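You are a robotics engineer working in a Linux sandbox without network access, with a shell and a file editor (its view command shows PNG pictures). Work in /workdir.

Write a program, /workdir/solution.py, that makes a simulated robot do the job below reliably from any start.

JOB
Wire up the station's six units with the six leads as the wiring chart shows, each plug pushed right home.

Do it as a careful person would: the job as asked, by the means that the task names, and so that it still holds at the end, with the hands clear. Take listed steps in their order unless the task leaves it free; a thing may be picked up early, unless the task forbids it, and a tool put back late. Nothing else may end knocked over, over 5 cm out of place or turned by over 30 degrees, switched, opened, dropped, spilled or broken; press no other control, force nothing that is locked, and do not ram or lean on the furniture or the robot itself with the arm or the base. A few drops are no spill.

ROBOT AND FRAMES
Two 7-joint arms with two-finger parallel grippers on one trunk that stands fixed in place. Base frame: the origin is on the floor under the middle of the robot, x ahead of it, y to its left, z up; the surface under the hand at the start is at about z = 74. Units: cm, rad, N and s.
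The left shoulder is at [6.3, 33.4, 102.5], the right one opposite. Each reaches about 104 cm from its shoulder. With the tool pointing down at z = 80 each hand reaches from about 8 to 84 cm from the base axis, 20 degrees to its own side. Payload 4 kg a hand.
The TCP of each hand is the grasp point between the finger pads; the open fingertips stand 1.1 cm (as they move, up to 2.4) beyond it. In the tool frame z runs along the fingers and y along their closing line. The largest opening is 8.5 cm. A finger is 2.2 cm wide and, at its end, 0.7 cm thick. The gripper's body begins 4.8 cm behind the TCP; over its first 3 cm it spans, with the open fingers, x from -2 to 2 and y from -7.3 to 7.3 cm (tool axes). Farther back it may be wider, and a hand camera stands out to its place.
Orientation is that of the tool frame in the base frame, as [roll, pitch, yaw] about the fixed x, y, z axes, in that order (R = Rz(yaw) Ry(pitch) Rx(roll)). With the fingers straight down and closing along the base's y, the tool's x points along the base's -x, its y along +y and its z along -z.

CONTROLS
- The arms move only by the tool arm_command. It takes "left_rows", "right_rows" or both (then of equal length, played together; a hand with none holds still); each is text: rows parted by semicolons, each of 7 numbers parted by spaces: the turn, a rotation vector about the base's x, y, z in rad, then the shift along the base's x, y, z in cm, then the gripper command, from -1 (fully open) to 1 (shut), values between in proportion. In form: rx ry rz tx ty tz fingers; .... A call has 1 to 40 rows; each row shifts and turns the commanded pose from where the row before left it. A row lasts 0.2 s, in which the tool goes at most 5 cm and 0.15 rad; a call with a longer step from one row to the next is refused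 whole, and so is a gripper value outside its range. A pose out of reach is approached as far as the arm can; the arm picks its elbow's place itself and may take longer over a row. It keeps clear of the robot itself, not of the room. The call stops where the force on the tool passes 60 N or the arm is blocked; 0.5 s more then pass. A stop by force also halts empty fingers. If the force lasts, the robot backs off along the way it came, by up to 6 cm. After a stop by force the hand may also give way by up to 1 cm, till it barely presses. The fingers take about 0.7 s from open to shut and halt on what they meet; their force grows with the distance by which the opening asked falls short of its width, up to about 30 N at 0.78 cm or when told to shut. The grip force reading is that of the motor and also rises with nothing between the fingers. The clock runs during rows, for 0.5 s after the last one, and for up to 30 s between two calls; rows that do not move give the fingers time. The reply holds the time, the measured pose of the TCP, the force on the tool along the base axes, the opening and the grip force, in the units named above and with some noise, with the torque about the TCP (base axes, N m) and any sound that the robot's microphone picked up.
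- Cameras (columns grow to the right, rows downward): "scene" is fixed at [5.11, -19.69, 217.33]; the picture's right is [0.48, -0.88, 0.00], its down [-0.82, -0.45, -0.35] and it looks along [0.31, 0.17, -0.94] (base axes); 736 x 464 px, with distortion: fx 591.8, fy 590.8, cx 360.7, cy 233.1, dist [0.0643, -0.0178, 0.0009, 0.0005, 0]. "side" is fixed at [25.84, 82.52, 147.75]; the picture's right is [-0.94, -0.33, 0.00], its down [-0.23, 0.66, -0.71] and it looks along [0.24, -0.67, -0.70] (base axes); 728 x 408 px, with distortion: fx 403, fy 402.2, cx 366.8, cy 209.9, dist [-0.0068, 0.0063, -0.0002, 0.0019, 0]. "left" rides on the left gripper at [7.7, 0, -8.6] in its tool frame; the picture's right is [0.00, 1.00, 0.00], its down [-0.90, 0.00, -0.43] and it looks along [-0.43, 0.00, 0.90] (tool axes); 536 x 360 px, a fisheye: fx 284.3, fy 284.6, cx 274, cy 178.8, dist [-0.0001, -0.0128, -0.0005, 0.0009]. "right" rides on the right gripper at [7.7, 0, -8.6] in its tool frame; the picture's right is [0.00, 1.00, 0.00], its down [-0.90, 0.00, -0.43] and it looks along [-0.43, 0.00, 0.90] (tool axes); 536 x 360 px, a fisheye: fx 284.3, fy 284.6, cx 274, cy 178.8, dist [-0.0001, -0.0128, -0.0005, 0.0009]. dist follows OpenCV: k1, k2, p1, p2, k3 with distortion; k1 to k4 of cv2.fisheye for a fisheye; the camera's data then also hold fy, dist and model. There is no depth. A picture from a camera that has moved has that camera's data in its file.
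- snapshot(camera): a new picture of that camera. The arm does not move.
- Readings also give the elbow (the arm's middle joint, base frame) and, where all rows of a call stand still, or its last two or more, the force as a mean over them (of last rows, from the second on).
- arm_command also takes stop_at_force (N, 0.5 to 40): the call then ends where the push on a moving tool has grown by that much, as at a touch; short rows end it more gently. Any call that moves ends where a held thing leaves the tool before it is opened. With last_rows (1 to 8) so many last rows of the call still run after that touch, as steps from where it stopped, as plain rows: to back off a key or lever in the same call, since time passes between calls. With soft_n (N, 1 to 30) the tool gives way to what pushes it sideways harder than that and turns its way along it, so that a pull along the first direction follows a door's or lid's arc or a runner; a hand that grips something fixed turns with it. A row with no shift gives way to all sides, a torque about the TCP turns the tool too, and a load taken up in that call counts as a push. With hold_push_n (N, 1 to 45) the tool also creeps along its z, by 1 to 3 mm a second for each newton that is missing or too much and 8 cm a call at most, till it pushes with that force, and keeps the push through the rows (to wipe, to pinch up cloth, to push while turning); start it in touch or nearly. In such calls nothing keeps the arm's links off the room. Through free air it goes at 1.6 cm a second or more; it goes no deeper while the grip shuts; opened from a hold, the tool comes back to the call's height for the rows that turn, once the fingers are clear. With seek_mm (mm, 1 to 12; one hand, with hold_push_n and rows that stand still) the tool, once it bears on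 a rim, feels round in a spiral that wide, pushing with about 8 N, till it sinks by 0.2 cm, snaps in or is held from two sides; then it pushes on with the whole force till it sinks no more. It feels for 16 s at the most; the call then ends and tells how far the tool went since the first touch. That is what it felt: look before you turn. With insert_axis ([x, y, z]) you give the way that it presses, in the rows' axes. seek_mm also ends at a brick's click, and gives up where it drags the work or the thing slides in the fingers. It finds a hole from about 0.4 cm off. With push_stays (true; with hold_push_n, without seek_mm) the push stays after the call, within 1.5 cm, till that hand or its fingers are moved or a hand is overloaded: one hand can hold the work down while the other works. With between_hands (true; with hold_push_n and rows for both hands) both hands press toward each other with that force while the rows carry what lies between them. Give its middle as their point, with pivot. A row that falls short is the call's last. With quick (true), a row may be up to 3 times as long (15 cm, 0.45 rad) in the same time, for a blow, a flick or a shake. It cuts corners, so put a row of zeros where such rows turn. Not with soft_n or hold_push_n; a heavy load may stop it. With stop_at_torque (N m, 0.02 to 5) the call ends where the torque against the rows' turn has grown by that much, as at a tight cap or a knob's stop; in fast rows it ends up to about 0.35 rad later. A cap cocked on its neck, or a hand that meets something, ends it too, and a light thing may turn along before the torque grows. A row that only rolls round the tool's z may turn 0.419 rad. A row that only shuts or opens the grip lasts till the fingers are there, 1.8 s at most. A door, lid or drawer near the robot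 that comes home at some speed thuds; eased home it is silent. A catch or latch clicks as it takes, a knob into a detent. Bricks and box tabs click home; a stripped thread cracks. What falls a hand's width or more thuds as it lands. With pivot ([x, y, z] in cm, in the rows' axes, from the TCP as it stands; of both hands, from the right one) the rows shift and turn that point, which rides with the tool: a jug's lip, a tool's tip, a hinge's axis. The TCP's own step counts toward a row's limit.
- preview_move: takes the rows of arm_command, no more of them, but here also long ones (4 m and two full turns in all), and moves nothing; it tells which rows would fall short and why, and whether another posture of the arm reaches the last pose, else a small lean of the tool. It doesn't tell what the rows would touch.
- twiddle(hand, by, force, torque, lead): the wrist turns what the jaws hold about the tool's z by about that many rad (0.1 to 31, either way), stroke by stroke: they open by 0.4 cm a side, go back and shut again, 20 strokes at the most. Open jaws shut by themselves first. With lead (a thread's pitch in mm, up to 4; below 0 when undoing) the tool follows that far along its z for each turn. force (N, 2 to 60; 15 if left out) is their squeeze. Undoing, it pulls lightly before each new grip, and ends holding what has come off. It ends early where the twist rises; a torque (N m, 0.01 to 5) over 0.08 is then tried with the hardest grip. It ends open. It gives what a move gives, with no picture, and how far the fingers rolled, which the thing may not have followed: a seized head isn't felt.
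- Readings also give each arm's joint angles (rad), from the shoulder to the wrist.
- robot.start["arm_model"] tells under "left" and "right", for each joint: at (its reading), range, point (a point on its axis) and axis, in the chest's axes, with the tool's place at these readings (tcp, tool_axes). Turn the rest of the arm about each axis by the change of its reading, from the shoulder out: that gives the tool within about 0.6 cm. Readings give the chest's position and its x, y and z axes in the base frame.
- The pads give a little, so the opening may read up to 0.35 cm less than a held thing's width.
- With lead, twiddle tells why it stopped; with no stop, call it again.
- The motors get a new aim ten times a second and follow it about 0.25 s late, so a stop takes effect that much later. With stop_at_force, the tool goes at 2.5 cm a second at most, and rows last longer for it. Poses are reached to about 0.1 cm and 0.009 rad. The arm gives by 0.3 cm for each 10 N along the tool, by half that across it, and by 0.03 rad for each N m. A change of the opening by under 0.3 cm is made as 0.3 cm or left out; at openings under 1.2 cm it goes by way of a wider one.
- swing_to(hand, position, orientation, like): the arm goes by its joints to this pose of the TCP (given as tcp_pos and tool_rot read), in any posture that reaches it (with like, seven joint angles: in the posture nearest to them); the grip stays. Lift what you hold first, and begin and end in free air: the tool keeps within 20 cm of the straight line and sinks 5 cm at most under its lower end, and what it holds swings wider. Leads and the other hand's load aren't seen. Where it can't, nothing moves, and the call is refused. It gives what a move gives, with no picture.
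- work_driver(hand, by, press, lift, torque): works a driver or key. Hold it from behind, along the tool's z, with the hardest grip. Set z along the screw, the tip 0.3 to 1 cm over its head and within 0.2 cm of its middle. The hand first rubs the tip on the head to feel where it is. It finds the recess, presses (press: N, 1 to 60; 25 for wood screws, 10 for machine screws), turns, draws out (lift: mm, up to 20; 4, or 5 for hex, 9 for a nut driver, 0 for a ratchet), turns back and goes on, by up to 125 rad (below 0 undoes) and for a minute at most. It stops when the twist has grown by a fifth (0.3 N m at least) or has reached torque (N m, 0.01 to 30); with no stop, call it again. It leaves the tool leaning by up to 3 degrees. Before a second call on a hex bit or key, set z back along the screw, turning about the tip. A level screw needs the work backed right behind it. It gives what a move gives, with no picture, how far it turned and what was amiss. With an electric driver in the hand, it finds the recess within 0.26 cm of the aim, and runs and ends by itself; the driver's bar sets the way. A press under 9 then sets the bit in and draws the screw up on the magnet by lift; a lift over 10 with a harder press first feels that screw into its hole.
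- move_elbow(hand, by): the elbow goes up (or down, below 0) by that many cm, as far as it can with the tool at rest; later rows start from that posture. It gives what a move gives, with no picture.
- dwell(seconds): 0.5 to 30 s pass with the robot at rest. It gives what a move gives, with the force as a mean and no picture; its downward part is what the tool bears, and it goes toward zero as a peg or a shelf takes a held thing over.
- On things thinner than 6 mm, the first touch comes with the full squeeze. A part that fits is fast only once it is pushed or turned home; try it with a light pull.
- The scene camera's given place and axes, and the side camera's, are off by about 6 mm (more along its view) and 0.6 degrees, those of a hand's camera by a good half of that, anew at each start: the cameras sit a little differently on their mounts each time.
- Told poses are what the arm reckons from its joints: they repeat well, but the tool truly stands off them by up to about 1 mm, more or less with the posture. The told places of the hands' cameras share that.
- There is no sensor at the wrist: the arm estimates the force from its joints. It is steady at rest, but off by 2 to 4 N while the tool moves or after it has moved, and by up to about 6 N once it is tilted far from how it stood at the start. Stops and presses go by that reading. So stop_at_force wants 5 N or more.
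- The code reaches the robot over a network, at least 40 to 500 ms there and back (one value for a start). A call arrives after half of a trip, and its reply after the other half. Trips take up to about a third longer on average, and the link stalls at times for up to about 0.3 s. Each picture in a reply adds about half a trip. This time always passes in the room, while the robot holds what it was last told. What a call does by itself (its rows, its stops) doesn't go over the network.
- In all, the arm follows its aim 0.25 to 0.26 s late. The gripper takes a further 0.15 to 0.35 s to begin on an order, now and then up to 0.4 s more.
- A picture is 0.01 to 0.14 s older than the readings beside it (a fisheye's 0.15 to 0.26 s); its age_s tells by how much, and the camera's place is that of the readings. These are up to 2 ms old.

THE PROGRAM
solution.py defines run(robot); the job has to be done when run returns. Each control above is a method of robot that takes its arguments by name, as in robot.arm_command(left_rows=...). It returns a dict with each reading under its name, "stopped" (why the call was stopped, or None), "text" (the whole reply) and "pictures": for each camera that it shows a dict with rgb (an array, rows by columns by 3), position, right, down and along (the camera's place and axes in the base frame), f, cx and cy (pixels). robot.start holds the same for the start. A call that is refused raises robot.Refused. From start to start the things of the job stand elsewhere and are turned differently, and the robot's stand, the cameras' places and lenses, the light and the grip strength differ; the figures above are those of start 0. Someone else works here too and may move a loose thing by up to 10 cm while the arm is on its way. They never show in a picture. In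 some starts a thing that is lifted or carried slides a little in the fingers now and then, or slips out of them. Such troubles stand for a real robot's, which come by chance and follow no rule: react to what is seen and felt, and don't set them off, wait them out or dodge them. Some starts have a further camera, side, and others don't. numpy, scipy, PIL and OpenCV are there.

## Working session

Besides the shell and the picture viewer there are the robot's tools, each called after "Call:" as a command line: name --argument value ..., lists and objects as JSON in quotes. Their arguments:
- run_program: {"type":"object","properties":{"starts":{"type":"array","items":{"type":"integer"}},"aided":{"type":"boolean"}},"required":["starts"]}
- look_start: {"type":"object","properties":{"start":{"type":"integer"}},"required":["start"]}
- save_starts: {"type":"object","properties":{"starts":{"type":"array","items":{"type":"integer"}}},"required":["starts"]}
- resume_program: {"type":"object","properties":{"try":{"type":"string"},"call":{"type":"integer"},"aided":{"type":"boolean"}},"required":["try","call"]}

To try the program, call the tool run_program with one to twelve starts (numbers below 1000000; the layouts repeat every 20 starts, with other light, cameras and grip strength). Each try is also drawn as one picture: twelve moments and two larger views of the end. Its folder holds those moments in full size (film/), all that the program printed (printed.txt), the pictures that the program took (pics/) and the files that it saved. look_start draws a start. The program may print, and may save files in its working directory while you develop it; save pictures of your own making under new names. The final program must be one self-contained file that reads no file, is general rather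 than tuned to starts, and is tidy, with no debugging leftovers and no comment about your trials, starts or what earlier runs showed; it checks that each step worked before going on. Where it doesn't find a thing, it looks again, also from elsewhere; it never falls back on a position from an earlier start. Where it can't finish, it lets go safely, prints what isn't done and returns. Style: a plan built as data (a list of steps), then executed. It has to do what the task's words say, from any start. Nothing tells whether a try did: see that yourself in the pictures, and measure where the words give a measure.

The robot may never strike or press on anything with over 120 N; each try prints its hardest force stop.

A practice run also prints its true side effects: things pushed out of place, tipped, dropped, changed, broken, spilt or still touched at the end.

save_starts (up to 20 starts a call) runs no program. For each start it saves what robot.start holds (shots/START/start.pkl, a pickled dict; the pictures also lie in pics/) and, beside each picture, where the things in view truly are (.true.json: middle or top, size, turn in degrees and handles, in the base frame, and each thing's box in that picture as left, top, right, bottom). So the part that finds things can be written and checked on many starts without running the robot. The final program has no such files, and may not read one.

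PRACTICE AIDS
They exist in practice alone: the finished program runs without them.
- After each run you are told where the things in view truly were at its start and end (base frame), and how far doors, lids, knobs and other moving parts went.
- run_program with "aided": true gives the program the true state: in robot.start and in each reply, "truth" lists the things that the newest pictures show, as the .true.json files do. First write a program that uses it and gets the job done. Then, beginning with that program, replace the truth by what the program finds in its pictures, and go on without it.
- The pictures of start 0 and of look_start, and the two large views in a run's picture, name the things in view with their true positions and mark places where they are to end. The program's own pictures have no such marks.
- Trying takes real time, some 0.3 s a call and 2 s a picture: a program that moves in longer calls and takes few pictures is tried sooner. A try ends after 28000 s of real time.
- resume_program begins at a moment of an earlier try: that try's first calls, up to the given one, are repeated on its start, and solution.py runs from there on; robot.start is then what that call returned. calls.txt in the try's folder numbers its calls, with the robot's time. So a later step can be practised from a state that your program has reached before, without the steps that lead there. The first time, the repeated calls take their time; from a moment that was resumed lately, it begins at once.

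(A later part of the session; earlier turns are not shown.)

```bash
cd /workdir && sed -n 250,326p src/g_job.py
```

```text
        return (min(self.arms.reach_to_spare(grasp.hand, pose) for pose in (grasp.pose, drawn)) > 0
                and min(self.gap(pose, grasp.opening) for pose in (grasp.pose, halfway, drawn)) > 0.4
                and self.arms.can_follow(grasp.hand, raised(grasp.pose, 12), grasp.pose, drawn))

    def cord_grasp(self, hand, plug, clutter, chance):
        """The best grasp by the cord near the plug; chance varies the choice."""
        roots = [self.station.sockets[name] for name in CHART[plug.colour] if name in self.seated]
        spots = [spot for spot in clutter.cord_spots(18) if all(np.linalg.norm(spot[0] - root) > 12 for root in roots)]
        grasps = [grasp._replace(hand=hand, cost=grasp.cost + chance * self.dice.random()
                                 + crowding(grasp, clutter) * (2 if self.among_loops(grasp.pose[0]) else 1))
                  for grasp in cord_grasps(plug, spots, self.station.origin[2])]
        for grasp in sorted(grasps, key=lambda grasp: grasp.cost):
            if self.can_take(grasp):
                log('  cord', hand, 'cost %.2f open %.1f' % (grasp.cost, grasp.opening), self.station.to_own(grasp.pose[0]).round(1), 'yaw %.2f' % yaw_of(grasp.pose[1]))  # DEV
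                return grasp
        raise Setback("no way to take hold of the lead")

    def clear_spot(self, grasp, errand):
        """The hand's pose that lays the plug down with room round it, its cord neither taut nor bunched up."""
        plug, station, anchor = grasp.plug, self.station, self.anchor(grasp.plug.colour)
        least, most = (26.0, 27.0) if errand.stretch else (20.0, 25.0)
        if anchor is None:
            anchor = errand.other.place if errand.other else plug.place - 30 * ahead(plug.yaw)
            least = 33.0 if errand.stretch else max(np.linalg.norm(plug.place - anchor) - 1.5, 24.0)
            most = least + 5
        _, y, z = station.to_own(plug.place)
        spots = grid(station.to_base([0, 0, z]), *station.axes.T[:2], np.arange(-25.0, -8.5),
                     np.arange(max(y - 30, -56), min(y + 30, 56))).reshape(-1, 3)
        away, held = (spots - anchor)[:, :2], yaw_of(grasp.pose[1])
        bearing = math.atan2(*(plug.place - anchor)[1::-1])
        twists = wrap(np.arctan2(away[:, 1], away[:, 0]) - bearing) + errand.stretch * wrap(bearing - plug.yaw)
        yaws = plug.yaw + np.clip(twists, -2.4 - held, 2.4 - held)
        lines = spots + np.arange(-4.0, 3.5)[:, None, None] * np.stack([np.cos(yaws), np.sin(yaws), 0 * yaws], 1)
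        room = np.minimum(Clutter(errand.pictures, station, plug, stereo=False).room("foreign", lines), 3.5)
        span = np.linalg.norm(away, axis=1)
        costs = (0.03 * np.linalg.norm(spots - plug.place, axis=1) + 0.3 * np.maximum(least - span, 0)
                 + 0.6 * np.maximum(span - most, 0) + 1.5 * np.maximum(abs(wrap(yaws)) - 2.0, 0)
                 - room.min(0) - 0.3 * room.mean(0) + 0.3 * self.dice.random(len(spots)))
        if errand.stretch:
            costs += 2.0 * (abs(plug.yaw + twists - yaws) + abs(span - np.clip(span, least, most)))
        elif errand.socket:
            costs += 0.06 * np.maximum(np.linalg.norm(spots - station.sockets[errand.socket], axis=1) - 15, 0)
        else:
            costs += 1.5 * np.maximum(station.to_own(spots)[:, 0] + 20, 0)
        poses = (grasp.carrying(spots[i], turn(Z, yaws[i] - plug.yaw) @ plug.axes) for i in np.argsort(costs))
        poses = (pose for pose in poses
                 if self.arms.reach_to_spare(grasp.hand, pose) > 2 and self.gap(pose, grasp.opening) > 1.0)
        for pose in itertools.islice(poses, 60):
            if self.arms.can_follow(grasp.hand, raised(pose, CARRY_HEIGHT), pose):
                log('  spot', station.to_own(pose[0]).round(1), 'yaw %.2f span %.1f' % (yaw_of(pose[1]), np.linalg.norm((pose[0] - anchor)[:2])))  # DEV
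                return pose
        raise Setback("no room to lay the plug down")

    # ------------------------------------------------------------ handling a plug

    def take(self, grasp):
        """Comes down on a grasp and shuts the fingers. Returns the width of what they hold."""
        arms, hand = self.arms, grasp.hand
        arms.opening[hand] = grasp.opening
        arms.move(hand, raised(grasp.pose, 12))
        arms.reach(hand, raised(grasp.pose, 5))
        arms.creep(hand, grasp.pose)
        log('  down', (arms.pose(hand)[0] - grasp.pose[0]).round(2))  # DEV
        if arms.pose(hand)[0][2] > grasp.pose[0][2] + 0.3:
            raise Setback("the fingers came down on something")
        arms.grip(hand, 0)
        TAG[0] = 'shut'; arms.look(hand); log('  width', arms.width(hand))  # DEV
        if arms.width(hand) < 0.05:
            raise Setback("the fingers shut on nothing")
        return arms.width(hand)

    def carry(self, hand, *poses, step=1.0):
        if self.arms.creep(hand, *poses, step=step) or self.arms.width(hand) < 0.05:
            raise Setback("the lead caught or slipped")

    def release(self, hand, opening):
        self.arms.grip(hand, opening)
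```

```bash
cd /workdir && cat src/a_head.py src/d_arms.py src/f_grasps.py src/z_dev.py
```

```text
"""Wires up the station: six leads, twelve plugs, found and checked with the hand cameras.

The wiring chart is the list CHART. make_plan() turns it into a list of steps, run() executes them.
Lengths are in cm, angles in rad. The station's own frame has its origin on the table below the middle
of the units' front faces, x into the units, y to the left and z up.
"""
import contextlib
import functools
import itertools
import math
from collections import namedtuple

import cv2
import numpy as np
from scipy import ndimage
from scipy.optimize import least_squares, minimize
from scipy.spatial.transform import Rotation

# ---------------------------------------------------------------- the job and its parts

CHART = {
    "yellow": (("CAMERA", "NET"), ("SWITCH", "1")),
    "white": (("SWITCH", "3"), ("INTERFACE", "NET")),
    "red": (("SUPPLY", "12 V"), ("INTERFACE", "DC")),
    "green": (("INTERFACE", "TOOL"), ("DRIVER", "DATA")),
    "orange": (("SUPPLY", "24 V"), ("DRIVER", "DC")),
    "black": (("DRIVER", "STOP"), ("STOP LAMP", "IN")),
}

# A plug's body, its nose (length, width, height) and the mouth of its socket (width, height).
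Kind = namedtuple("Kind", "round length width height nose mouth")
NET = Kind(False, 2.8, 1.5, 1.4, (1.1, 1.17, 0.8), (1.35, 1.0))
DATA = Kind(False, 3.0, 1.7, 1.1, (0.8, 1.2, 0.45), (1.4, 0.65))
POWER = Kind(True, 3.1, 1.2, 1.2, (0.8, 0.55, 0.55), (0.7, 0.7))
JACK = Kind(True, 2.7, 1.1, 1.1, (1.35, 0.35, 0.35), (0.5, 0.5))
KINDS = {"yellow": NET, "white": NET, "red": POWER, "green": DATA, "orange": POWER, "black": JACK}
COLOURS = list(KINDS)
SLEEVE = 1.1  # length of the strain relief behind a plug's body
CORD = 0.4  # thickness of a cord
CORD_LENGTH = 27.0

# A unit's middle (y), width, depth, height, the height of a lens or lamp on it, and its colour.
Unit = namedtuple("Unit", "y width depth height knob colour")
UNITS = {
    "CAMERA": Unit(38.0, 7.0, 6.0, 8.5, 2.2, (0.95, 0.95, 0.95)),
    "SWITCH": Unit(24.0, 13.0, 7.5, 7.5, 0.0, (0.35, 0.35, 0.37)),
    "INTERFACE": Unit(6.5, 14.0, 8.0, 8.0, 0.0, (0.4, 0.45, 0.8)),
    "SUPPLY": Unit(-9.5, 10.0, 10.0, 8.0, 0.0, (1.3, 1.3, 1.28)),
    "DRIVER": Unit(-25.0, 13.0, 8.0, 7.5, 0.0, (0.3, 0.65, 0.45)),
    "STOP LAMP": Unit(-38.5, 6.0, 6.0, 7.5, 2.6, (1.3, 1.1, 0.35)),
}
# Each socket's kind and its place (y) from the middle of its unit.
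SOCKETS = {
    ("CAMERA", "NET"): (NET, 0.0),
    ("SWITCH", "1"): (NET, 4.0), ("SWITCH", "2"): (NET, 0.0), ("SWITCH", "3"): (NET, -4.0),
    ("INTERFACE", "NET"): (NET, 4.3), ("INTERFACE", "DC"): (POWER, 0.0), ("INTERFACE", "TOOL"): (DATA, -4.3),
    ("SUPPLY", "12 V"): (POWER, 2.3), ("SUPPLY", "24 V"): (POWER, -2.3),
    ("DRIVER", "DATA"): (DATA, 4.0), ("DRIVER", "DC"): (POWER, 0.0), ("DRIVER", "STOP"): (JACK, -4.0),
    ("STOP LAMP", "IN"): (JACK, 0.0),
}
SOCKET_HEIGHT = 4.0
ROW_END = 42.7  # from the middle of the row to the outer feet
TABLE_Z = 74.0  # the table's rough height; the true one is measured
TABLE_COLOUR = np.array([0.82, 1.0, 1.12], np.float32)  # colours are taken relative to the table's

HANDS = ("left", "right")
SIDE = {"left": 1, "right": -1}
X, Y, Z = np.eye(3)


class Setback(Exception):
    """Something did not work out; the step can be tried again. sort tells which remedy suits."""

    def __init__(self, message, sort="missed"):
        super().__init__(message)
        self.sort = sort


def turn(axis, angle):
    return Rotation.from_rotvec(np.asarray(axis, float) * angle).as_matrix()


def tool_axes(yaw, tilt, lean=0.0):
    """Fingers down, hand camera behind them; tilt swings the fingers forward, lean to the left."""
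    return turn(Z, yaw) @ turn(X, lean) @ turn(Y, -tilt) @ np.diag([-1.0, 1.0, -1.0])


def yaw_of(axes):
    return math.atan2(-axes[1, 0], -axes[0, 0])


def wrap(angle):
    return (angle + math.pi) % math.tau - math.pi


def ahead(yaw):
    return np.array([math.cos(yaw), math.sin(yaw), 0.0])


# ---------------------------------------------------------------- the arms

FULL_OPENING = 8.5
TOUCH = 7  # N, the force that ends a careful move
CAMERA = np.array([7.6, 0.0, -8.6])  # the hand camera's place in the tool's frame
WRIST = 31.0  # from the TCP back to the wrist's centre
# With the wrist turned over like this, the last joint is in the middle of its range when the hand faces ahead.
POSTURE = [-0.7, 0.35, -0.95, 1.6, -2.85, -1.3, -0.3]


class Arms:
    """Moves the hands through poses (place, axes), and keeps track of what they were last told."""

    def __init__(self, robot):
        self.robot, self.reply, self.sounds = robot, robot.start, ""
        self.aim = {hand: self.pose(hand) for hand in HANDS}
        self.opening = {hand: FULL_OPENING for hand in HANDS}
        self.mount = {hand: np.zeros(6) for hand in HANDS}
        chest, axes = np.array(self.reply["chest position"]), np.array(self.reply["chest axes"])
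        self.shoulder = {hand: chest + self.reply["arm_model"][hand]["point"][1] @ axes for hand in HANDS}

    def pose(self, hand):
        return (np.array(self.reply[hand + "_tcp_pos"], float),
                Rotation.from_euler("xyz", self.reply[hand + "_tool_rot"]).as_matrix())

    def width(self, hand):
        return self.reply[hand + "_grip_width"]

    def listen(self, reply):
        self.sounds += " ".join(line for line in reply["text"].splitlines() if line.startswith("heard"))
        return reply

    def heard(self, sound):
        """Whether this sound has come since it was last asked for."""
        came, self.sounds = sound in self.sounds, self.sounds.replace(sound, "")
        return came

    def in_posture(self, hand):
        joints = self.reply[hand + "_joint angles"]
        return joints[5] < 0 and abs(joints[6]) < 2.0

    def reach_to_spare(self, hand, pose):
        distance = np.linalg.norm(pose[0] - WRIST * pose[1][:, 2] - self.shoulder[hand])
        return min(distance - 25.0, 72.5 - distance)

    def can_follow(self, hand, *poses):
        rows = self.text(hand, self.rows(hand, poses, 100.0, 0.5))
        return "fall short" not in self.robot.preview_move(**{hand + "_rows": rows})["text"]

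    def swing(self, hand, place):
        """Goes to the working posture, fingers down and facing ahead."""
        self.reply = self.robot.swing_to(hand=hand, position=[float(value) for value in place],
                                         orientation=[math.pi, 0.0, math.pi], like=POSTURE)
        self.aim[hand] = self.pose(hand)

    def rows(self, hand, poses, step=4.0, spin=0.13):
        """Rows that lead through the poses. A wide turn goes by way of facing ahead, within the wrist's range."""
        path, rows = [self.aim[hand]], []
        for place, axes in poses:
            yaws = yaw_of(path[-1][1]), yaw_of(axes)
            if abs(yaws[0] - yaws[1]) > 2.8:
                path.append(((path[-1][0] + place) / 2, tool_axes(np.mean(yaws), 0.1)))
            path.append((place, axes))
        for (place, axes), (next_place, next_axes) in zip(path, path[1:]):
            shift, twist = next_place - place, Rotation.from_matrix(next_axes @ axes.T).as_rotvec()
            count = max(1, math.ceil(max(np.linalg.norm(shift) / step, np.linalg.norm(twist) / spin)))
            rows += [np.concatenate([twist, shift]) / count] * count
        return rows

    def text(self, hand, rows):
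        fingers = 1 - 2 * self.opening[hand] / FULL_OPENING
        return "; ".join(" ".join("%.5f" % value for value in (*row, fingers)) for row in rows)

    def send(self, rows, **options):
        """Plays the rows of one or both hands. Returns why they were stopped, or None."""
        count = max(map(len, rows.values()))
        rows = {hand: list(part) + [np.zeros(6)] * (count - len(part)) for hand, part in rows.items()}
        for first in range(0, count, 40):
            parts = {hand: part[first:first + 40] for hand, part in rows.items()}
            self.reply = self.listen(self.robot.arm_command(
                **{hand + "_rows": self.text(hand, part) for hand, part in parts.items()}, **options))
            trace(self, parts, options)  # DEV
            for hand, part in parts.items():
                place, axes = self.aim[hand]
                for row in part:
                    place, axes = place + row[3:], Rotation.from_rotvec(row[:3]).as_matrix() @ axes
                astray = hand + " hand out of reach" in self.reply["text"]
                self.aim[hand] = self.pose(hand) if self.reply["stopped"] or astray else (place, axes)
            if self.reply["stopped"]:
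                return self.reply["stopped"]
        return None

    def move(self, hand, *poses, step=4.0, spin=0.13, **options):
        return self.send({hand: self.rows(hand, poses, step, spin)}, **options)

    def creep(self, hand, *poses, step=0.5):
        """Moves until something resists. Returns whether it did.

        The force reading jumps when the arm sets off, so a touch counts once it has come twice at one place.
        """
        for pose in poses:
            touches = []
            while self.move(hand, pose, step=step, stop_at_force=TOUCH):
                touches.append(self.pose(hand)[0])
                again = len(touches) > 1 and np.linalg.norm(touches[-1] - touches[-2]) < 0.7
                if again or len(touches) > 2 or "as was asked" not in self.reply["text"]:
                    return True
        return False

    def reach(self, hand, pose, step=2.0):
        """Goes to a pose in free air, and makes up for what the hand then stands off it."""
        for _ in range(3):
            stopped = self.send({hand: self.rows(hand, [pose], step) + [np.zeros(6)]})
            place, axes = self.pose(hand)
            if np.linalg.norm(place - pose[0]) < 0.12 and Rotation.from_matrix(axes @ pose[1].T).magnitude() < 0.02:
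                return
            self.aim[hand] = place, axes
            if stopped:
                break
        if np.linalg.norm(place - pose[0]) > 0.25:
            raise Setback("the %s hand does not get there" % hand)

    def rest(self, hand, rows=1, **options):
        return self.send({hand: [np.zeros(6)] * rows}, **options)

    def grip(self, hand, opening):
        self.opening[hand] = opening
        return self.rest(hand)

    def look(self, hand):
        picture = self.listen(self.robot.snapshot(camera=hand))
        keep(self, hand, picture)  # DEV
        return View(picture["pictures"][hand], self.mount[hand])


def camera_pose(place, yaw, tilt):
    """The hand's pose that brings its camera to this place."""
    axes = tool_axes(yaw, tilt)
    return place - axes @ CAMERA, axes
# ---------------------------------------------------------------- planning grasps

@functools.lru_cache(maxsize=None)
def hand_points(opening):
    """Points on the hand's surface, in the tool's frame."""
    points = []
    for low, high in hand_boxes(opening):
        steps = [np.linspace(a, b, math.ceil((b - a) / 1.1) + 1) for a, b in zip(low, high)]
        box = np.stack(np.meshgrid(*steps), -1).reshape(-1, 3)
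        points.append(box[((box == low) | (box == high)).any(1)])
    return np.concatenate(points)


def gap_to_boxes(points, boxes):
    """The least distance from the points to the boxes, or to the room under them."""
    points = points[points[:, 2] < boxes[:, 1, 2].max() + 1.0, None]
    beyond = np.maximum((boxes[:, 0] - points) * (1, 1, 0), points - boxes[:, 1])
    return np.linalg.norm(np.maximum(beyond, 0), axis=-1).min(initial=99.0)


def raised(pose, height):
    return pose[0] + height * Z, pose[1]


class Grasp(namedtuple("Grasp", "hand pose opening plug cost")):
    """A hand's pose at a plug, with the plug as it lies once the fingers have shut on it."""

    def carrying(self, place, axes):
        """The hand's pose that brings the plug to this place and these axes."""
        rotation = axes @ self.plug.axes.T
        return place + rotation @ (self.pose[0] - self.plug.place), rotation @ self.pose[1]


def body_grasps(plug, table_z):
    """All ways to take a plug by its body from above, the best first."""
    kind, grasps = plug.kind, []
    for tilt, lean, height, back, slack in itertools.product(
            (0.1, 0.0, 0.2, 0.3), (0.0, 0.1, -0.1, 0.2, -0.2, 0.3, -0.3), (0.1, 0.45), (0.5, 0.9, 0.2), (1.4, 0.8)):
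        rise = 0.0 if kind.round else kind.width / 2 * math.sin(abs(lean))
        held = plug._replace(place=plug.place + rise * Z, roll=plug.roll + lean)
        axes, opening = tool_axes(plug.yaw, tilt + plug.pitch, held.roll), kind.width + slack
        middle = plug.place - back * plug.axes[:, 0]
        tips = np.concatenate([tip_corners(opening), tip_corners(kind.width)])
        above = max((table_z + height - middle[2] - (tips @ axes[2]).min()) / -axes[2, 2],
                    fingertip(kind.width) - kind.height / 2)
        bite = fingertip(kind.width) - above - rise
        if bite > (0.12 if kind.round else 0.5 - kind.height / 2):
            cost = (2 * abs(tilt - 0.1) + (3 if kind.round else 5) * abs(lean) + abs(back - 0.5) + 0.5 * (1.4 - slack)
                    + (4.0 if kind.round else 2.0) * max(0.35 - bite, 0.0))
            grasps.append(Grasp(None, (middle - above * axes[:, 2], axes), opening, held, cost))
    return sorted(grasps, key=lambda grasp: grasp.cost)


def cord_grasps(plug, spots, table_z):
    """All ways to take a lead at the spots (place, direction, thickness), so as to move the plug."""
    grasps = []
    for (place, direction, thickness), way, skew, tilt in itertools.product(
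            spots, (0, math.pi), (0.0, 0.4, -0.4, 0.8, -0.8), (0.0, 0.35)):
        yaw = wrap(direction + way + skew)
        axes, opening = tool_axes(yaw, tilt), (thickness + 1.1) / math.cos(skew) + 2.2 * abs(math.tan(skew))
        tcp = place - (fingertip(opening) * axes[:, 2] + (0.7 if tilt else 0.0) * axes[:, 0])
        tcp[2] = table_z - 0.08 - (tip_corners(opening) @ axes[2]).min()
        distance = np.linalg.norm((place - plug.place)[:2])
        cost = (0.25 * abs(distance - 2.8) + 1.5 * abs(skew) + 2 * tilt + 0.2 * abs(yaw)
                + (0.5 if math.cos(yaw - plug.yaw) < 0 else 0.0))
        if abs(yaw) < 2.4:
            grasps.append(Grasp(None, (tcp, axes), opening, plug, cost))
    return grasps


class Clutter:
    """A map of the table round one lead: how far each spot is from this lead, from others, and from thick things.

    With two close pictures of the same place (stereo), a spot counts as taken only if both have the same lead at
    some height above it.
    """

    STEP = 0.15

    def __init__(self, pictures, station, plug, stereo):
        self.station, self.plug, reach = station, plug, 20 if stereo else 36
        self.corner = np.array([-34.0, station.to_own(plug.place)[1] - reach, 0.0])
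        self.spots = grid(station.to_base(self.corner), station.axes[:, 0], station.axes[:, 1],
                          np.arange(0, 46, self.STEP), np.arange(0, 2 * reach, self.STEP))
        self.own, foreign = np.zeros((2, *self.spots.shape[:2]), bool)
        for height in (4.0, 3.5, 3.0, 2.5, 2.0, 1.5, 1.15, 0.85, 0.55, 0.25) if stereo else (0.3,):
            labels = np.array([layers.labels_at(self.spots + height * Z) for layers in pictures])
            lead = labels.max(0)
            taken, unseen = lead > BARE, lead == HIDDEN
            if stereo:
                taken &= ((labels == lead) | (labels == HIDDEN) & (height < 1.0)).all(0)
            self.own |= taken & (lead == COLOURS.index(plug.colour))
            foreign |= taken & (lead != COLOURS.index(plug.colour))
        along, across, _ = np.moveaxis((self.spots - plug.place) @ turn(Z, plug.yaw), -1, 0)
        half = plug.kind.length / 2
        self.on_plug = (abs(across) < plug.kind.width / 2 + 0.4) & (along > -half - 0.3) & (along < half + 1.6)
        rest = foreign | self.own & ~self.on_plug
        thick = ndimage.binary_opening(rest, iterations=3)
        masks = {"foreign": foreign | unseen, "other": rest | unseen, "thick": thick | unseen,
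                 "any": foreign | self.own | unseen}
        self.distance = {name: ndimage.distance_transform_edt(~np.pad(mask[1:-1, 1:-1], 1, constant_values=True))
                         * self.STEP for name, mask in masks.items()}

    def room(self, sort, points):
        """How far each point is from the nearest thing of that sort."""
        cells = ((self.station.to_own(points) - self.corner)[..., :2] / self.STEP).round().astype(int)
        cells = np.clip(cells, 0, np.array(self.own.shape) - 1)
        return self.distance[sort][cells[..., 0], cells[..., 1]]

    def cord_spots(self, reach):
        """Places on the lead near the plug, each with the lead's direction and thickness there."""
        cells, spots = self.spots[self.own & ~self.on_plug], []
        distances = np.linalg.norm((cells - self.plug.place)[:, :2], axis=1)
        left = cells[np.argsort(distances)][:np.sum(distances < reach)]
        while len(left):
            middle = cells[np.linalg.norm(cells - left[0], axis=1) < 0.7].mean(0)
            near = cells[np.linalg.norm(cells - middle, axis=1) < 1.2]
            left = left[np.linalg.norm(left - left[0], axis=1) > 0.8]
            if len(near) > 20:
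                spreads, axes = np.linalg.eigh(np.cov(near[:, :2].T))
                if spreads[1] > 3 * spreads[0] and spreads[1] > 0.25:
                    spots.append((middle, math.atan2(axes[1, 1], axes[0, 1]), math.sqrt(12 * spreads[0])))
        return spots


def finger_zones(grasp):
    """Points under the open fingertips, and points between them."""
    place, axes = grasp.pose
    tip, along, half = place + fingertip(grasp.opening) * axes[:, 2], np.linspace(-1.1, 1.1, 12), grasp.opening / 2
    under = half + np.linspace(0, 0.75, 5)
    return (grid(tip, axes[:, 0], axes[:, 1], along, np.concatenate([under, -under])),
            grid(tip, axes[:, 0], axes[:, 1], along, np.linspace(-half, half, 21)))


def body_is_free(grasp, clutter):
    """Whether the fingers can shut on the plug's body and catch nothing else."""
    under, between = finger_zones(grasp)
    plug, kind = grasp.plug, grasp.plug.kind
    top = np.linspace(-0.4, 0.4, 17)[:, None] * kind.length * plug.axes[:, 0] + plug.place
    if clutter.room("foreign", top).min() == 0:
        return False
    if under[..., 2].min() > clutter.station.origin[2] + CORD:
        return min(clutter.room("thick", under).min(), clutter.room("thick", between).min()) > 0.1
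    return clutter.room("other", under).min() > 0.2 and clutter.room("foreign", between).min() > 0


def crowding(grasp, clutter):
    """What it costs that a grasp on a cord comes down on something, or catches another lead too."""
    under, between = finger_zones(grasp)
    return (8 * max(0.45 - clutter.room("any", under).min(), 0) + 4 * (clutter.room("thick", under).min() == 0)
            + 5 * (clutter.room("foreign", between).min() == 0))
# ---- DEV helpers
import pickle, time, traceback
class TimeUp(Exception): pass
_N = [0]; TAG = ['']; _LOG = open('trace.txt', 'w') if __name__ != 'sol' else None
def trace(arms, parts, options):
    r = arms.reply
    extra = [l[:150] for l in r['text'].split('\n') if not any(l.startswith(k) for k in ('left_', 'right_', 'chest', 't:', 'left joints', 'right joints'))]
    for h, p in parts.items():
        _LOG.write('t=%.1f %s n=%d d=%s o=%.2f %s -> %s %s F %s T %s w %.2f gf %.1f J %s %s\n' % (r['t'], h, len(p), np.sum(p, 0).round(2).tolist(), arms.opening[h], options or '', r[h+'_tcp_pos'], r[h+'_tool_rot'], r[h+'_ft_force'], r[h+'_ft_torque'], r[h+'_grip_width'], r[h+'_grasp_force'], np.round(r[h+'_joint angles'], 1).tolist(), extra))
    _LOG.flush()
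TRUTH = [None]
def keep(arms, h, r):
    p = dict(r['pictures'][h]); p['tcp'], p['tool'] = arms.pose(h); p['width'] = arms.width(h); p['truth'] = r.get('truth'); p['mount'] = arms.mount[h].copy(); p['hand'] = h; p['t'] = arms.reply['t']
    p['poses'] = {k: arms.pose(k) for k in HANDS}
    TRUTH[0] = r.get('truth')
    name = 'p%03d_%s_%s.pkl' % (_N[0], h, TAG[0]); _N[0] += 1
    _LOG.write('   picture %s\n' % name)
    pickle.dump(p, open(name, 'wb'))

def log(*a): print(*a, file=_LOG, flush=True) if _LOG else print(*a)
def mark(s): print(s, end=' ', flush=True)
def truth_of(plug):
    ts = [t for t in TRUTH[0] or [] if t['name'] == plug.colour+' plug']
    if not ts: return ''
    t = min(ts, key=lambda t: np.linalg.norm(plug.place-t['centre']))
    return 'err %s yaw %.2f pitch %.2f tilt %s size %s' % (((plug.place-t['centre']) @ turn(Z, plug.yaw)).round(2), wrap(plug.yaw-math.radians(t['yaw']+90)), plug.pitch, t.get('tilt'), t['size'])
```

```bash
cd /workdir && cat src/e_plugs.py; cat e12.py; cat tr.py
```

```text
# ---------------------------------------------------------------- finding plugs

# Hue (degrees) and strength of each lead's colour, as it differs from the table's.
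HUES = {"yellow": (14, 1.2), "orange": (-5, 1.25), "red": (-21, 1.0), "green": (84, 0.48), "white": (-2, 0.44)}
HIDDEN, BARE = -2, -1


class Layers:
    """For each lead, how much of each pixel it covers; and which pixels show the table top at all."""

    def __init__(self, view, station, solids):
        image = cv2.GaussianBlur(view.image, (0, 0), 0.6)
        light = image.sum(-1) / TABLE_COLOUR.sum()
        red, green, blue = np.moveaxis(image - light[..., None] * TABLE_COLOUR, -1, 0)
        warm, lush = red - blue, green - (red + blue) / 2
        hue, strength = np.degrees(np.arctan2(lush, warm)), np.hypot(warm, lush) / (light + 0.05)
        lit = light > 0.3
        bare = (strength < 0.12) & (light > 0.35)
        self.view, (self.open, inland) = view, open_view(view, station, solids, bare)
        cores = {"green": (hue > 50) & (hue < 130) & (strength > 0.27) & lit,
                 "yellow": (hue > 5) & (hue < 35) & (strength > 0.55) & lit,
                 "orange": (hue > -13) & (hue <= 5) & (strength > 0.55) & lit,
                 "red": (hue > -45) & (hue <= -13) & (strength > 0.55) & (light > 0.2)}
        plain = inland & ~ndimage.binary_dilation(np.any(list(cores.values()), 0), iterations=2)
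        ground = cv2.GaussianBlur(np.where(bare, light, 0), (0, 0), 12) + 1e-3
        ground /= cv2.GaussianBlur(bare.astype(np.float32), (0, 0), 12) + 1e-3
        cores["white"] = (warm > 0.2 * ground) & (light > 1.08 * ground) & plain
        dark_line = light < 0.64 * np.minimum(cv2.morphologyEx(light, cv2.MORPH_CLOSE, np.ones((7, 7))), ground)
        cores["black"] = ((light < 0.52 * ground) & (strength > 0.08) | dark_line) & plain
        gaps = np.array([ndimage.distance_transform_edt(~ndimage.binary_opening(cores[colour], np.ones((1, 2))))
                         for colour in COLOURS])
        self.owner = np.where(gaps.min(0) <= 3.5, gaps.argmin(0), BARE)
        self.cover = {}
        for index, colour in enumerate(COLOURS):
            if colour == "black":
                cover = (0.78 - light / ground) / 0.42
            else:
                angle, full = HUES[colour]
                cover = (warm * math.cos(math.radians(angle)) + lush * math.sin(math.radians(angle))) / (full * ground)
            self.cover[colour] = np.where(self.owner == index, np.clip(cover, 0, 1.2), 0).astype(np.float32)
        self.anything = np.max(list(self.cover.values()), 0)
        self.labels = np.where(self.open, np.where(self.anything > 0.3, self.owner, BARE), HIDDEN).astype(np.float32)

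    def labels_at(self, points):
        """For each point the index of the lead that shows there, or BARE, or HIDDEN."""
        labels = self.view.sample(self.labels, points, HIDDEN, cv2.INTER_NEAREST)
        return np.where(np.linalg.norm(points - self.view.place, axis=-1) < 50, labels, HIDDEN)


def corners(low, high):
    return np.array([(x, y, z) for x in (low[0], high[0]) for y in (low[1], high[1]) for z in (low[2], high[2])])


def edge_points(box, count):
    """Points along the edges of a box that is given by its eight corners."""
    return np.concatenate([np.linspace(box[i], box[i | bit], count) for i in range(8) for bit in (1, 2, 4)
                           if not i & bit])


def unit_boxes():
    """The units and what stands on them, as (low, high) corners in the station's frame."""
    boxes = []
    for unit in UNITS.values():
        boxes.append(((0, unit.y - unit.width / 2, 0), (unit.depth, unit.y + unit.width / 2, unit.height)))
        if unit.knob:
            boxes.append(((2.0, unit.y - 1.5, unit.height), (5.5, unit.y + 1.5, unit.height + unit.knob)))
    return np.array(boxes, float)


def fingertip(opening):
    """How far the fingertips stand beyond the TCP; they swing on a linkage."""
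    return math.sqrt(5.72 ** 2 - (opening / 2 - 0.53) ** 2) - 3.27


def finger_boxes(opening):
    """The fingers and their linkage, as (low, high) corners in the tool's frame."""
    half, tip = opening / 2, fingertip(opening)
    one = [((-1.1, half, tip - 1.9), (1.1, half + 0.8, tip)),
           ((-1.1, half, tip - 3.8), (1.1, half + 1.4, tip - 1.9)),
           ((-1.95, half, tip - 6.0), (1.95, half + 1.6, tip - 3.8)),
           ((-1.4, half, tip - 6.0), (1.4, half + 3.2, tip - 4.3)),
           ((-1.4, half, tip - 4.3), (1.4, half + 2.4, tip - 3.5)),
           ((-1.95, 0.6, -7.5), (1.95, half + 1.6, tip - 6.0))]
    return np.array(one + [((a[0], -b[1], a[2]), (b[0], -a[1], b[2])) for a, b in one])


def tip_corners(opening):
    boxes = finger_boxes(opening)
    return np.concatenate([corners(*boxes[0]), corners(*boxes[len(boxes) // 2])])


def hand_boxes(opening):
    """Fingers, knuckles, body and camera, as (low, high) corners in the tool's frame."""
    knuckles = max(6.0, opening / 2 + 3.1)
    return np.concatenate([finger_boxes(opening),
                           [((-1.95, -knuckles, -8.5), (1.95, knuckles, fingertip(opening) - 6.0)),
                            ((-3.8, -4.3, -14.0), (3.8, 4.3, -7.1)), ((4.0, -2.5, -12.0), (10.0, 2.5, -7.0))]])


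def open_view(view, station, solids, bare):
    """The pixels that show the table or its rim, hidden by none of the solids; and those well inside the rim."""
    hidden = np.zeros(view.size[::-1], np.uint8)
    for solid in solids:
        points = edge_points(solid, 6)
        points = points[(points - view.place) @ view.axes[2] > 0]
        if len(points) > 2:
            cv2.fillConvexPoly(hidden, cv2.convexHull(view.pixel(points).round().astype(np.int32)), 1)
    pixels = np.stack(np.meshgrid(*map(np.arange, view.size)), -1)
    spots = station.to_own(view.on_level(pixels, station.origin[2]))[..., :2]
    shown = spots[..., 0] < np.where(abs(spots[..., 1]) < ROW_END, 0.0, 14.0)
    shown &= np.linalg.norm(pixels - view.centre, axis=-1) < 1.02 * view.focal[0]
    shown &= ~ndimage.binary_dilation(hidden, iterations=2) & (pixels[..., 1] < view.size[1] - 25)
    table = ndimage.binary_opening(bare & shown, np.ones((3, 3)), iterations=4)
    if not table.any():
        raise Setback("the picture shows no table")
    coarse = spots[::4, ::4]
    beyond = outside_by(np.concatenate([spots[table][::7], [(5, ROW_END), (5, -ROW_END)]]), coarse.reshape(-1, 2))
    beyond = cv2.resize(beyond.reshape(coarse.shape[:2]), tuple(view.size))
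    return shown & (beyond < 3.0), beyond < -0.4


class Plug(namedtuple("Plug", "colour place yaw pitch roll score")):
    """A plug's pose: the middle of its body, and where its nose points."""

    @property
    def kind(self):
        return KINDS[self.colour]

    @property
    def axes(self):
        return turn(Z, self.yaw) @ turn(Y, -self.pitch) @ turn(X, self.roll)


def plug_parts(kind):
    """The corners of a plug's body, sleeve and nose, in its own frame (x toward the nose)."""
    angles = np.arange(12) * math.tau / 12
    circle = np.stack([np.cos(angles), np.sin(angles)], 1) * 0.505
    section = circle if kind.round else np.array([(-0.5, -0.5), (-0.5, 0.5), (0.5, 0.5), (0.5, -0.5)])

    def prism(*slices):
        return np.array([(x, y, z) for x, shape in slices for y, z in shape])

    half, body, nose = kind.length / 2, section * (kind.width, kind.height), section * kind.nose[1:]
    return (prism((-half, body), (half, body)), prism((-half, circle * 0.8), (-half - SLEEVE, circle * 0.6)),
            prism((half, nose), (half + kind.nose[0], nose)))


def outside_by(outline, pixels):
    """How far each pixel lies outside the convex hull of the outline's points (below 0: inside)."""
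    hull = outline[cv2.convexHull(outline.astype(np.float32), returnPoints=False)[:, 0]]
    sides = np.roll(hull, -1, 0) - hull
    normals = np.stack([sides[:, 1], -sides[:, 0]], 1) / (np.linalg.norm(sides, axis=1, keepdims=True) + 1e-9)
    return (pixels @ normals.T - (hull * normals).sum(1)).max(1)


class Patch:
    """The pixels round a plug in one picture, to which its silhouette is fitted."""

    def __init__(self, layers, plug, margin):
        self.view, self.parts, self.white = layers.view, plug_parts(plug.kind), plug.colour == "white"
        outlines = self.outlines(plug)
        reach = margin * self.view.focal[0] / np.linalg.norm(plug.place - self.view.place) + 2
        every = np.concatenate(outlines)
        low = np.clip(every.min(0) - reach, 0, self.view.size).astype(int)
        high = np.clip(every.max(0) + reach, 0, self.view.size).astype(int)
        pixels = np.stack(np.meshgrid(*map(np.arange, low, high)), -1).reshape(-1, 2)
        middle = self.view.pixel(plug.place)
        rear = self.view.pixel(plug.place - plug.axes[:, 0] * (plug.kind.length / 2 + SLEEVE - 0.2))
        pixels = pixels[(outside_by(every, pixels) < reach) & ((pixels - rear) @ (middle - rear) > 0)]
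        owner = layers.owner[pixels[:, 1], pixels[:, 0]]
        foreign = (owner != COLOURS.index(plug.colour)) & (layers.anything[pixels[:, 1], pixels[:, 0]] > 0.25)
        usable = layers.open[pixels[:, 1], pixels[:, 0]] & ~foreign
        if self.white:
            usable &= (outside_by(outlines[2], pixels) > 1.5) | (outside_by(outlines[0], pixels) < 0.5)
        self.share = usable.mean() if len(usable) else 0.0
        self.pixels = pixels[usable]
        self.seen = layers.cover[plug.colour][self.pixels[:, 1], self.pixels[:, 0]]
        inner = self.seen[self.drawn(plug) > 0.9]
        self.level = np.percentile(inner, 60) if len(inner) > 5 else 0.0
        self.seen = np.clip(self.seen / max(self.level, 0.5) * 1.5 - 0.2, 0, 1)

    def outlines(self, plug):
        axes = plug.axes
        return [self.view.pixel(plug.place + part @ axes.T) for part in self.parts]

    def drawn(self, plug):
        body, sleeve, _ = self.outlines(plug)
        gap = np.minimum(outside_by(body, self.pixels), outside_by(sleeve, self.pixels))
        return 0.5 - 0.5 * np.tanh(gap / 1.2)

    def overlap(self, plug):
        drawn = self.drawn(plug)
        return np.minimum(drawn, self.seen).sum() / (np.maximum(drawn, self.seen).sum() + 1e-6)


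def fit_plug(plug, pictures, free=(0, 1, 3), margins=(0.9, 0.5)):
    """Moves a plug until its silhouette fits the pictures. free: which of x, y, z, yaw, pitch, roll may change."""
    free, slack = list(free), np.array([3.0, 3.0, 0.5, 1.0, 0.2, 0.3])[list(free)]
    first = np.array([*plug.place, plug.yaw, plug.pitch, plug.roll])

    def posed(change):
        pose = first.copy()
        pose[free] += change
        return plug._replace(place=pose[:3], yaw=wrap(pose[3]), pitch=pose[4], roll=pose[5])

    change, patches = np.zeros(len(free)), []
    for margin in margins:
        patches = [Patch(layers, posed(change), margin) for layers in pictures]
        patches = [patch for patch in patches if patch.share > 0.33 and len(patch.pixels) > 60]
        if not patches:
            return plug._replace(score=0.0)

        def misfit(values):
            return np.concatenate([patch.drawn(posed(values)) - patch.seen for patch in patches] + [values / slack])

        change = least_squares(misfit, change, x_scale=slack, max_nfev=15, xtol=1e-3, ftol=1e-3).x
    return posed(change)._replace(score=min(patch.overlap(posed(change)) for patch in patches))


def cord_behind(layers, plug):
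    """How surely a cord leaves the plug at its rear end (0 to 1)."""
    end = plug.place - ahead(plug.yaw) * (plug.kind.length / 2 + SLEEVE)
    fan = np.array([[end - ahead(plug.yaw + angle) * distance for angle in np.linspace(-0.9, 0.9, 25)]
                    for distance in (0.5, 1.0, 1.5, 2.0, 2.5)])
    return np.clip(2.5 * layers.view.sample(layers.cover[plug.colour], fan).max(1), 0, 1).mean()


def find_plugs(layers, station, colour):
    """The plugs of one lead that lie on the table in this picture, the clearest first."""
    kind, step = KINDS[colour], 0.15
    points = grid(station.to_base([0, 0, kind.height / 2]), station.axes[:, 0], station.axes[:, 1],
                  np.arange(-36, 14, step), np.arange(-70, 70, step))
    near = np.linalg.norm(points - layers.view.place, axis=-1) < 55
    cover = layers.view.sample(layers.cover[colour] * layers.open, points) * near
    smooth = cv2.GaussianBlur(np.minimum(cover, 0.8), (0, 0), 0.55 / step)
    peaks = np.argwhere((smooth == ndimage.maximum_filter(smooth, round(3 / step))) & (smooth > 0.3))
    found = []
    for i, j in sorted(peaks, key=lambda peak: -smooth[tuple(peak)])[:12]:
        window = np.s_[max(i - 16, 0):i + 17, max(j - 16, 0):j + 17]
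        weights = np.maximum(smooth[window] - 0.7 * smooth[i, j], 0).ravel()
        spots = points[window].reshape(-1, 3)
        axis = np.linalg.eigh(np.cov(spots[:, :2].T, aweights=weights))[1][:, 1]
        middle, yaw = np.average(spots, 0, weights), math.atan2(axis[1], axis[0])
        trials = [fit_plug(Plug(colour, middle + 0.2 * ahead(way), way, 0.0, 0.0, 0.0), [layers])
                  for way in (yaw, wrap(yaw + math.pi))]
        best = max(trials, key=lambda plug: plug.score + 0.3 * cord_behind(layers, plug))
        if best.score > 0.6 and all(np.linalg.norm(best.place - other.place) > 1.5 for other in found):
            found.append(best)
    return sorted(found, key=lambda plug: -plug.score)


_remedy, _cg, FAR = remedy, cord_grasps, [False]
def remedy(history):
    FAR[0] = not history
    return _remedy(history) if history else 'tow'
def cord_grasps(plug, spots, z):
    far = [s for s in spots if 5 < np.linalg.norm(s[0] - plug.place) < 12] if FAR[0] else []
    FAR[0] = False
    if len(far) > 3: spots = sorted(far, key=lambda s: -s[2])[:3]
    return _cg(plug, spots, z)
_plan = make_plan
def make_plan():
    return [s for s in _plan() if not set(s.arguments) & {'orange', 'black', 'red'} and s.action is not Wiring.check_all]
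import sys,re,signal
signal.signal(signal.SIGPIPE, signal.SIG_DFL)
for f in sys.argv[1:]:
    print('=====',f)
    for l in open(f+'/trace.txt'):
        l=l.rstrip().replace('np.float64','')
        if l.startswith('t='):
            ex=l[l.index(' J ')+3:].split('] ',1)[1]
            ex=re.sub(r"'stops so far[^']*'(, )?","",ex)
            if ex not in ('[]',) and 'seek_mm' not in l: print('    ',l[:18],re.search(r'F \[[^]]*\]',l)[0],re.search(r'w [-\d.]+',l)[0],re.sub(r"; the commanded pose [^'\"]*.s line[^\"]*|; the commanded pose[^']*|stopped in | \(\w+ hand\)|on the tool changed by as much as was asked","",ex)[:110])
        elif 'picture' in l: print(l.split()[1][1:4],end=' ')
        else: print(re.sub(r' +',' ',l)[:150])
```

```bash
cd /workdir && cat runs/020_start2/printed.txt; python3 tr.py runs/020_start2 | cut -c1-170 | sed -n 1,140p
```

```text
w> w> y~ y~ y~ y~ y~ y~ y+ y~ y+ w~ !(plug does not lie flat) w@ !(plug does not lie flat) w@ !(plug does not lie flat) w@ !(plug does not lie flat) w@ !(plug does not lie flat) w@ !(plug does not lie flat) w@ !(plug does not lie flat) w@ !(plug does not lie flat) Could not connect the white lead: the plug does not lie flat.
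g~ !(he plug does not go in) g+ g~ g+ Not plugged in: white in SWITCH 3, white in INTERFACE NET, red in SUPPLY 12 V, red in INTERFACE DC, orange in SUPPLY 24 V, orange in DRIVER DC, black in DRIVER STOP, black in STOP LAMP IN
t 1388.1
===== runs/020_start2
station [57.27 -1.61 74. ] 0.58
000 001      t=38.5 left n=27 d F [1.4, -0.8, 0.6] w 1.51 ["row 19: the force "]
     t=39.9 left n=10 d F [1.4, -1.0, 0.0] w 1.51 ["row 3: the force "]
     t=52.5 right n=27  F [0.9, -0.8, 0.3] w 1.48 ["row 19: the force "]
     t=53.8 right n=10  F [1.0, -0.3, -0.1] w 1.48 ["row 3: the force "]
table [(73.9942323350227), (73.98423233502271)]
002 003 004 005 006 007 008 009 010 011 sockets [56.81 -1.42 73.99] -0.0001 13
012 013 #### room for yellow ['white']
## white [([-13.1, 9.1], -1.4, 0.85), ([-15.6, 41.8], 1.62, 0.82)]
014 015  fit 0.74 0.74 err [-0.2 0.02 -0.01] yaw 0.00 pitch 0.00 tilt 90 size [1.5, 1.4, 5.1]
 cord left cost 0.44 open 1.7 [-13.6 12.7 2.4] yaw -1.45
 down [0.05 0.07 0.09]
016  width 0.55
 spot [-19.7 12.7 2.4] yaw -1.66 span 29.4
017 018 019 #### room for yellow ['white']
## white [([-19.8, 8.5], -1.7, 0.84), ([-15.6, 40.8], 1.52, 0.85)]
020 021  fit 0.73 0.74 err [-0.07 -0.02 -0.01] yaw 0.01 pitch 0.00 tilt 90 size [1.5, 1.4, 5.1]
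 cord left cost 1.19 open 1.8 [-16.1 37.5 2.4] yaw 1.37
 down [0.02 0.03 0.05]
022  width 0.72
 spot [-24.6 41.5 2.4] yaw 1.64 span 33.4
023 024 025 #### room for yellow []
026 027 ## yellow [([-14.8, 37.2], 0.98, 0.9), ([-13.5, 7.8], -1.08, 0.89)]
028 029  fit 0.85 0.85 err [-0.1 0.03 -0.11] yaw 0.01 pitch 0.00 tilt 87 size [1.5, 1.4, 5.1]
 cord left cost 9.52 open 5.0 [-20.9 29.1 2. ] yaw 1.66
     t=186.1 left n=10  F [2.0, 0.6, 1.2] w 5.05 ["row 10: the force "]
 down [0.04 0.03 0.08]
030  width 0.43
 spot [-16.5 29.5 2. ] yaw 1.45 span 21.9
031      t=205.8 left n=16  F [-1.0, 0.1, 0.8] w 0.41 ["row 16: the force "]
032 033 ## yellow [([-18.5, 39.3], 1.94, 0.92), ([-13.2, 7.6], -1.46, 0.85)]
034 035  fit 0.81 0.85 err [-0.13 -0.09 -0.11] yaw 0.00 pitch 0.00 tilt 84 size [1.5, 1.4, 5.1]
 cord left cost 5.24 open 1.9 [-12.6 22.5 2.4] yaw 2.17
     t=232.7 left n=10  F [0.4, 0.6, 0.6] w 1.83 ["row 10: the force "]
 down [0.02 0.03 0.07]
036  width 0.35
 spot [-8.1 23.4 2.4] yaw 1.88 span 16.6
037 038 039 ## yellow [([-15.1, 40.1], 2.18, 0.82), ([-10.2, 8.6], -1.54, 0.82)]
040 041  fit 0.82 0.90 err [ 0.06 -0.03 0.46] yaw 0.01 pitch 0.36 tilt 78 size [1.5, 1.4, 5.1]
 cord left cost 7.42 open 1.8 [-8.9 25. 2.6] yaw -0.92
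     t=274.4 left n=10  F [-0.2, -0.4, 0.4] w 1.77 ["row 10: the force "]
 down [0.04 0.04 0.07]
042  width 0.29
 spot [-6.2 29.1 2.6] yaw -1.09 span 20.9
043 044 045 ## yellow [([-13.6, 43.7], 2.16, 0.86), ([-8.3, 12.9], -1.56, 0.8)]
046 047  fit 0.82 0.82 err [-0.11 -0.02 -0.01] yaw 0.01 pitch 0.00 tilt 90 size [1.5, 1.4, 5.1]
 cord left cost 7.08 open 4.6 [-11.6 40.1 2.1] yaw 1.49
 down [-0.03 0.02 0.09]
048  width 0.32
 spot [-7.4 43.7 2.1] yaw 1.33 span 30.9
049 050 051 ## yellow [([-6.6, 47.7], 1.42, 0.9), ([-8.6, 16.4], -1.67, 0.81)]
052 053  fit 0.83 0.83 err [-0.05 -0.02 -0.01] yaw 0.01 pitch 0.00 tilt 90 size [1.5, 1.4, 5.1]
 cord left cost 6.44 open 2.2 [-8.4 36.3 2.3] yaw 1.81
     t=360.9 left n=10  F [-0.6, -0.7, 1.8] w 2.20 ["row 10: the force "]
 down [0.01 0.02 0.19]
054  width 0.29
 spot [-13.5 34.3 2.3] yaw 2.09 span 18.5
055      t=378.8 left n=16  F [-0.2, -1.7, 1.6] w 0.29 ["row 16: the force "]
     t=380.1 left n=3 d F [1.0, -0.5, 0.0] w 0.29 ["row 3: the force "]
056 057 ## yellow [([-14.7, 45.7], 1.73, 0.86), ([-9.7, 15.0], -1.54, 0.8)]
058 059  fit 0.76 0.77 err [-0.13 -0.06 -0.01] yaw 0.01 pitch 0.00 tilt 90 size [1.5, 1.4, 5.1]
 cord left cost 5.13 open 2.0 [-8.2 30.1 2.4] yaw -0.82
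 down [ 0.08 -0. 0.09]
060  width 0.29
 spot [-10.8 30.4 2.4] yaw -0.65 span 15.4
061 062 063 ## yellow [([-15.1, 45.9], 1.46, 0.88), ([-7.9, 15.4], -1.3, 0.81)]
064 065  fit 0.78 0.79 err [-0.13 0.03 -0.01] yaw 0.01 pitch 0.00 tilt 90 size [1.5, 1.4, 5.1]
 body left ('CAMERA', 'NET') cost 0.30 lean 0.0 open 2.3
 down [ 0.06 0.03 -0.04]
066  width 1.48
067  seek True [ 0.15 -0.07 0.08]
068  seated ('CAMERA', 'NET') 0.95 [ 0.11 -0.01 0. ] err [-0.1 0.1 -0.01] yaw -0.00 pitch 0.00 tilt 90 size [1.5, 1.4, 5.1]
069 070 ## yellow [([-8.2, 15.7], -1.15, 0.82)]
071 072  fit 0.85 0.85 err [-0.23 0.09 -0.01] yaw 0.02 pitch 0.00 tilt 90 size [1.5, 1.4, 5.1]
 cord left cost 0.89 open 1.9 [-10.7 20.8 2.4] yaw -0.95
 down [-0. -0. 0.07]
073  width 0.35
 spot [-11.2 19.9 2.4] yaw -0.98 span 18.2
074 075 076 ## yellow [([-9.3, 14.6], -1.21, 0.82)]
077 078  fit 0.76 0.76 err [-0.23 0.02 -0.01] yaw -0.00 pitch 0.00 tilt 90 size [1.5, 1.4, 5.1]
 body left ('SWITCH', '1') cost 0.00 lean 0.0 open 2.9
 down [ 0.01 -0.03 0. ]
079  width 1.51
080  seek True [ 0.01 -0.07 0.14]
081  seated ('SWITCH', '1') 0.95 [ 0.09 -0.01 0. ] err [-0.09 0.1 -0.01] yaw -0.00 pitch 0.00 tilt 89 size [1.5, 1.4, 5.1]
082 083 #### room for white []
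084 085 086 087 ## white [([-12.2, 24.1], -1.83, 0.79), ([-19.1, 56.2], 2.1, 0.77)]
088 089  fit 0.76 0.76 err [-0.16 0.03 -0.01] yaw -2.76 pitch 0.00 tilt 90 size [1.5, 1.4, 5.1]
 cord left cost 12.61 open 3.0 [-11. 34. 2.3] yaw -1.11
 down [-0.03 -0.02 0.08]
090  width 0.32
 spot [-10.5 30. 2.3] yaw -1.13 span 27.6
091 092 093 ## white [([-7.2, 20.7], -1.23, 0.74), ([-17.4, 52.7], 1.91, 0.75)]
094 095  fit 0.65 0.66 err [-0.25 0.07 -0.11] yaw -1.58 pitch 0.00 tilt 88 size [1.5, 1.4, 5.1]
 body left ('INTERFACE', 'NET') cost 0.00 lean 0.0 open 2.9
 down [-0.01 0.04 0.03]
096  width 1.39
 SETBACK Setback('the plug does not lie flat')
097 098 ## white [([-7.1, 20.7], -1.24, 0.73), ([-17.4, 52.7], 1.91, 0.74)]
099 100  fit 0.66 0.66 err [-0.23 0.08 -0.11] yaw -1.59 pitch 0.00 tilt 88 size [1.5, 1.4, 5.1]
 cord left cost 1.72 open 2.9 [-8. 23. 2.3] yaw -1.50
 down [-0.03 0. 0.07]
101  width 1.45
 spot [-10.5 21. 2.3] yaw -1.53 span 32.5
102 103 104 ## white [([-9.9, 18.6], -1.54, 0.74), ([-16.7, 51.3], 1.92, 0.73)]
105 106  fit 0.69 0.71 err [-0.25 0.01 -0.21] yaw -1.60 pitch 0.00 tilt 85 size [1.5, 1.4, 5.1]
 body left ('INTERFACE', 'NET') cost 0.00 lean 0.0 open 2.9
 down [-0.06 -0.11 -0.1 ]
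107  width 1.39
 SETBACK Setback('the plug does not lie flat')
108 109 ## white [([-9.9, 18.6], -1.56, 0.75), ([-16.7, 51.4], 1.93, 0.73)]
110 111  fit 0.69 0.71 err [-0.26 0.05 -0.21] yaw -1.60 pitch 0.00 tilt 84 size [1.5, 1.4, 5.1]
 cord left cost 0.99 open 1.8 [-10.5 23.3 2.4] yaw -1.46
 down [-0.13 -0.06 0.1 ]
112  width 0.29
 spot [-11.4 23. 2.4] yaw -1.21 span 28.8
113 114 115 116 117 ## white [([-9.9, 18.4], -1.51, 0.82), ([-16.1, 51.0], 2.02, 0.79)]
118 119  fit 0.64 0.71 err [-0.15 0. 0.18] yaw -2.23 pitch -0.20 tilt 80 size [1.5, 1.4, 5.1]
 body left ('INTERFACE', 'NET') cost 0.00 lean 0.0 open 2.9
 down [ 0.02 -0.01 -0. ]
120  width 1.39
 SETBACK Setback('the plug does not lie flat')
121 122 123 124 ## white [([-9.9, 18.5], -1.53, 0.79), ([-16.1, 51.0], 2.02, 0.77)]
125 126  fit 0.60 0.68 err [ 0.06 -0.22 0.6 ] yaw -2.51 pitch -0.38 tilt 90 size [1.5, 1.4, 5.1]
 cord left cost 1.28 open 1.8 [-9.5 23.3 2.4] yaw -1.59
 down [ 0.06 -0.01 0.09]
127  width 0.29
 spot [-10.3 22.4 2.4] yaw -1.41 span 29.2
128 129 130 131 132 ## white [([-15.4, 49.9], 2.1, 0.77), ([-9.5, 17.7], -1.71, 0.77)]
133 134  fit 0.74 0.74 err [-0.27 0.03 -0.01] yaw -2.68 pitch 0.00 tilt 90 size [1.5, 1.4, 5.1]
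 body left ('INTERFACE', 'NET') cost 0.00 lean 0.0 open 2.9
 down [0.12 0.1 0. ]
135  width 1.39
 SETBACK Setback('the plug does not lie flat')
136 137 138 139 ## white [([-15.4, 49.9], 2.1, 0.78), ([-9.4, 17.7], -1.74, 0.77)]
140 141  fit 0.74 0.74 err [-0.21 0.02 -0.11] yaw -2.02 pitch 0.00 tilt 90 size [1.5, 1.4, 5.1]
 cord left cost 1.63 open 2.9 [-9.1 22.6 2.3] yaw -1.19
 down [-0. 0.11 0.09]
142  width 0.29
```

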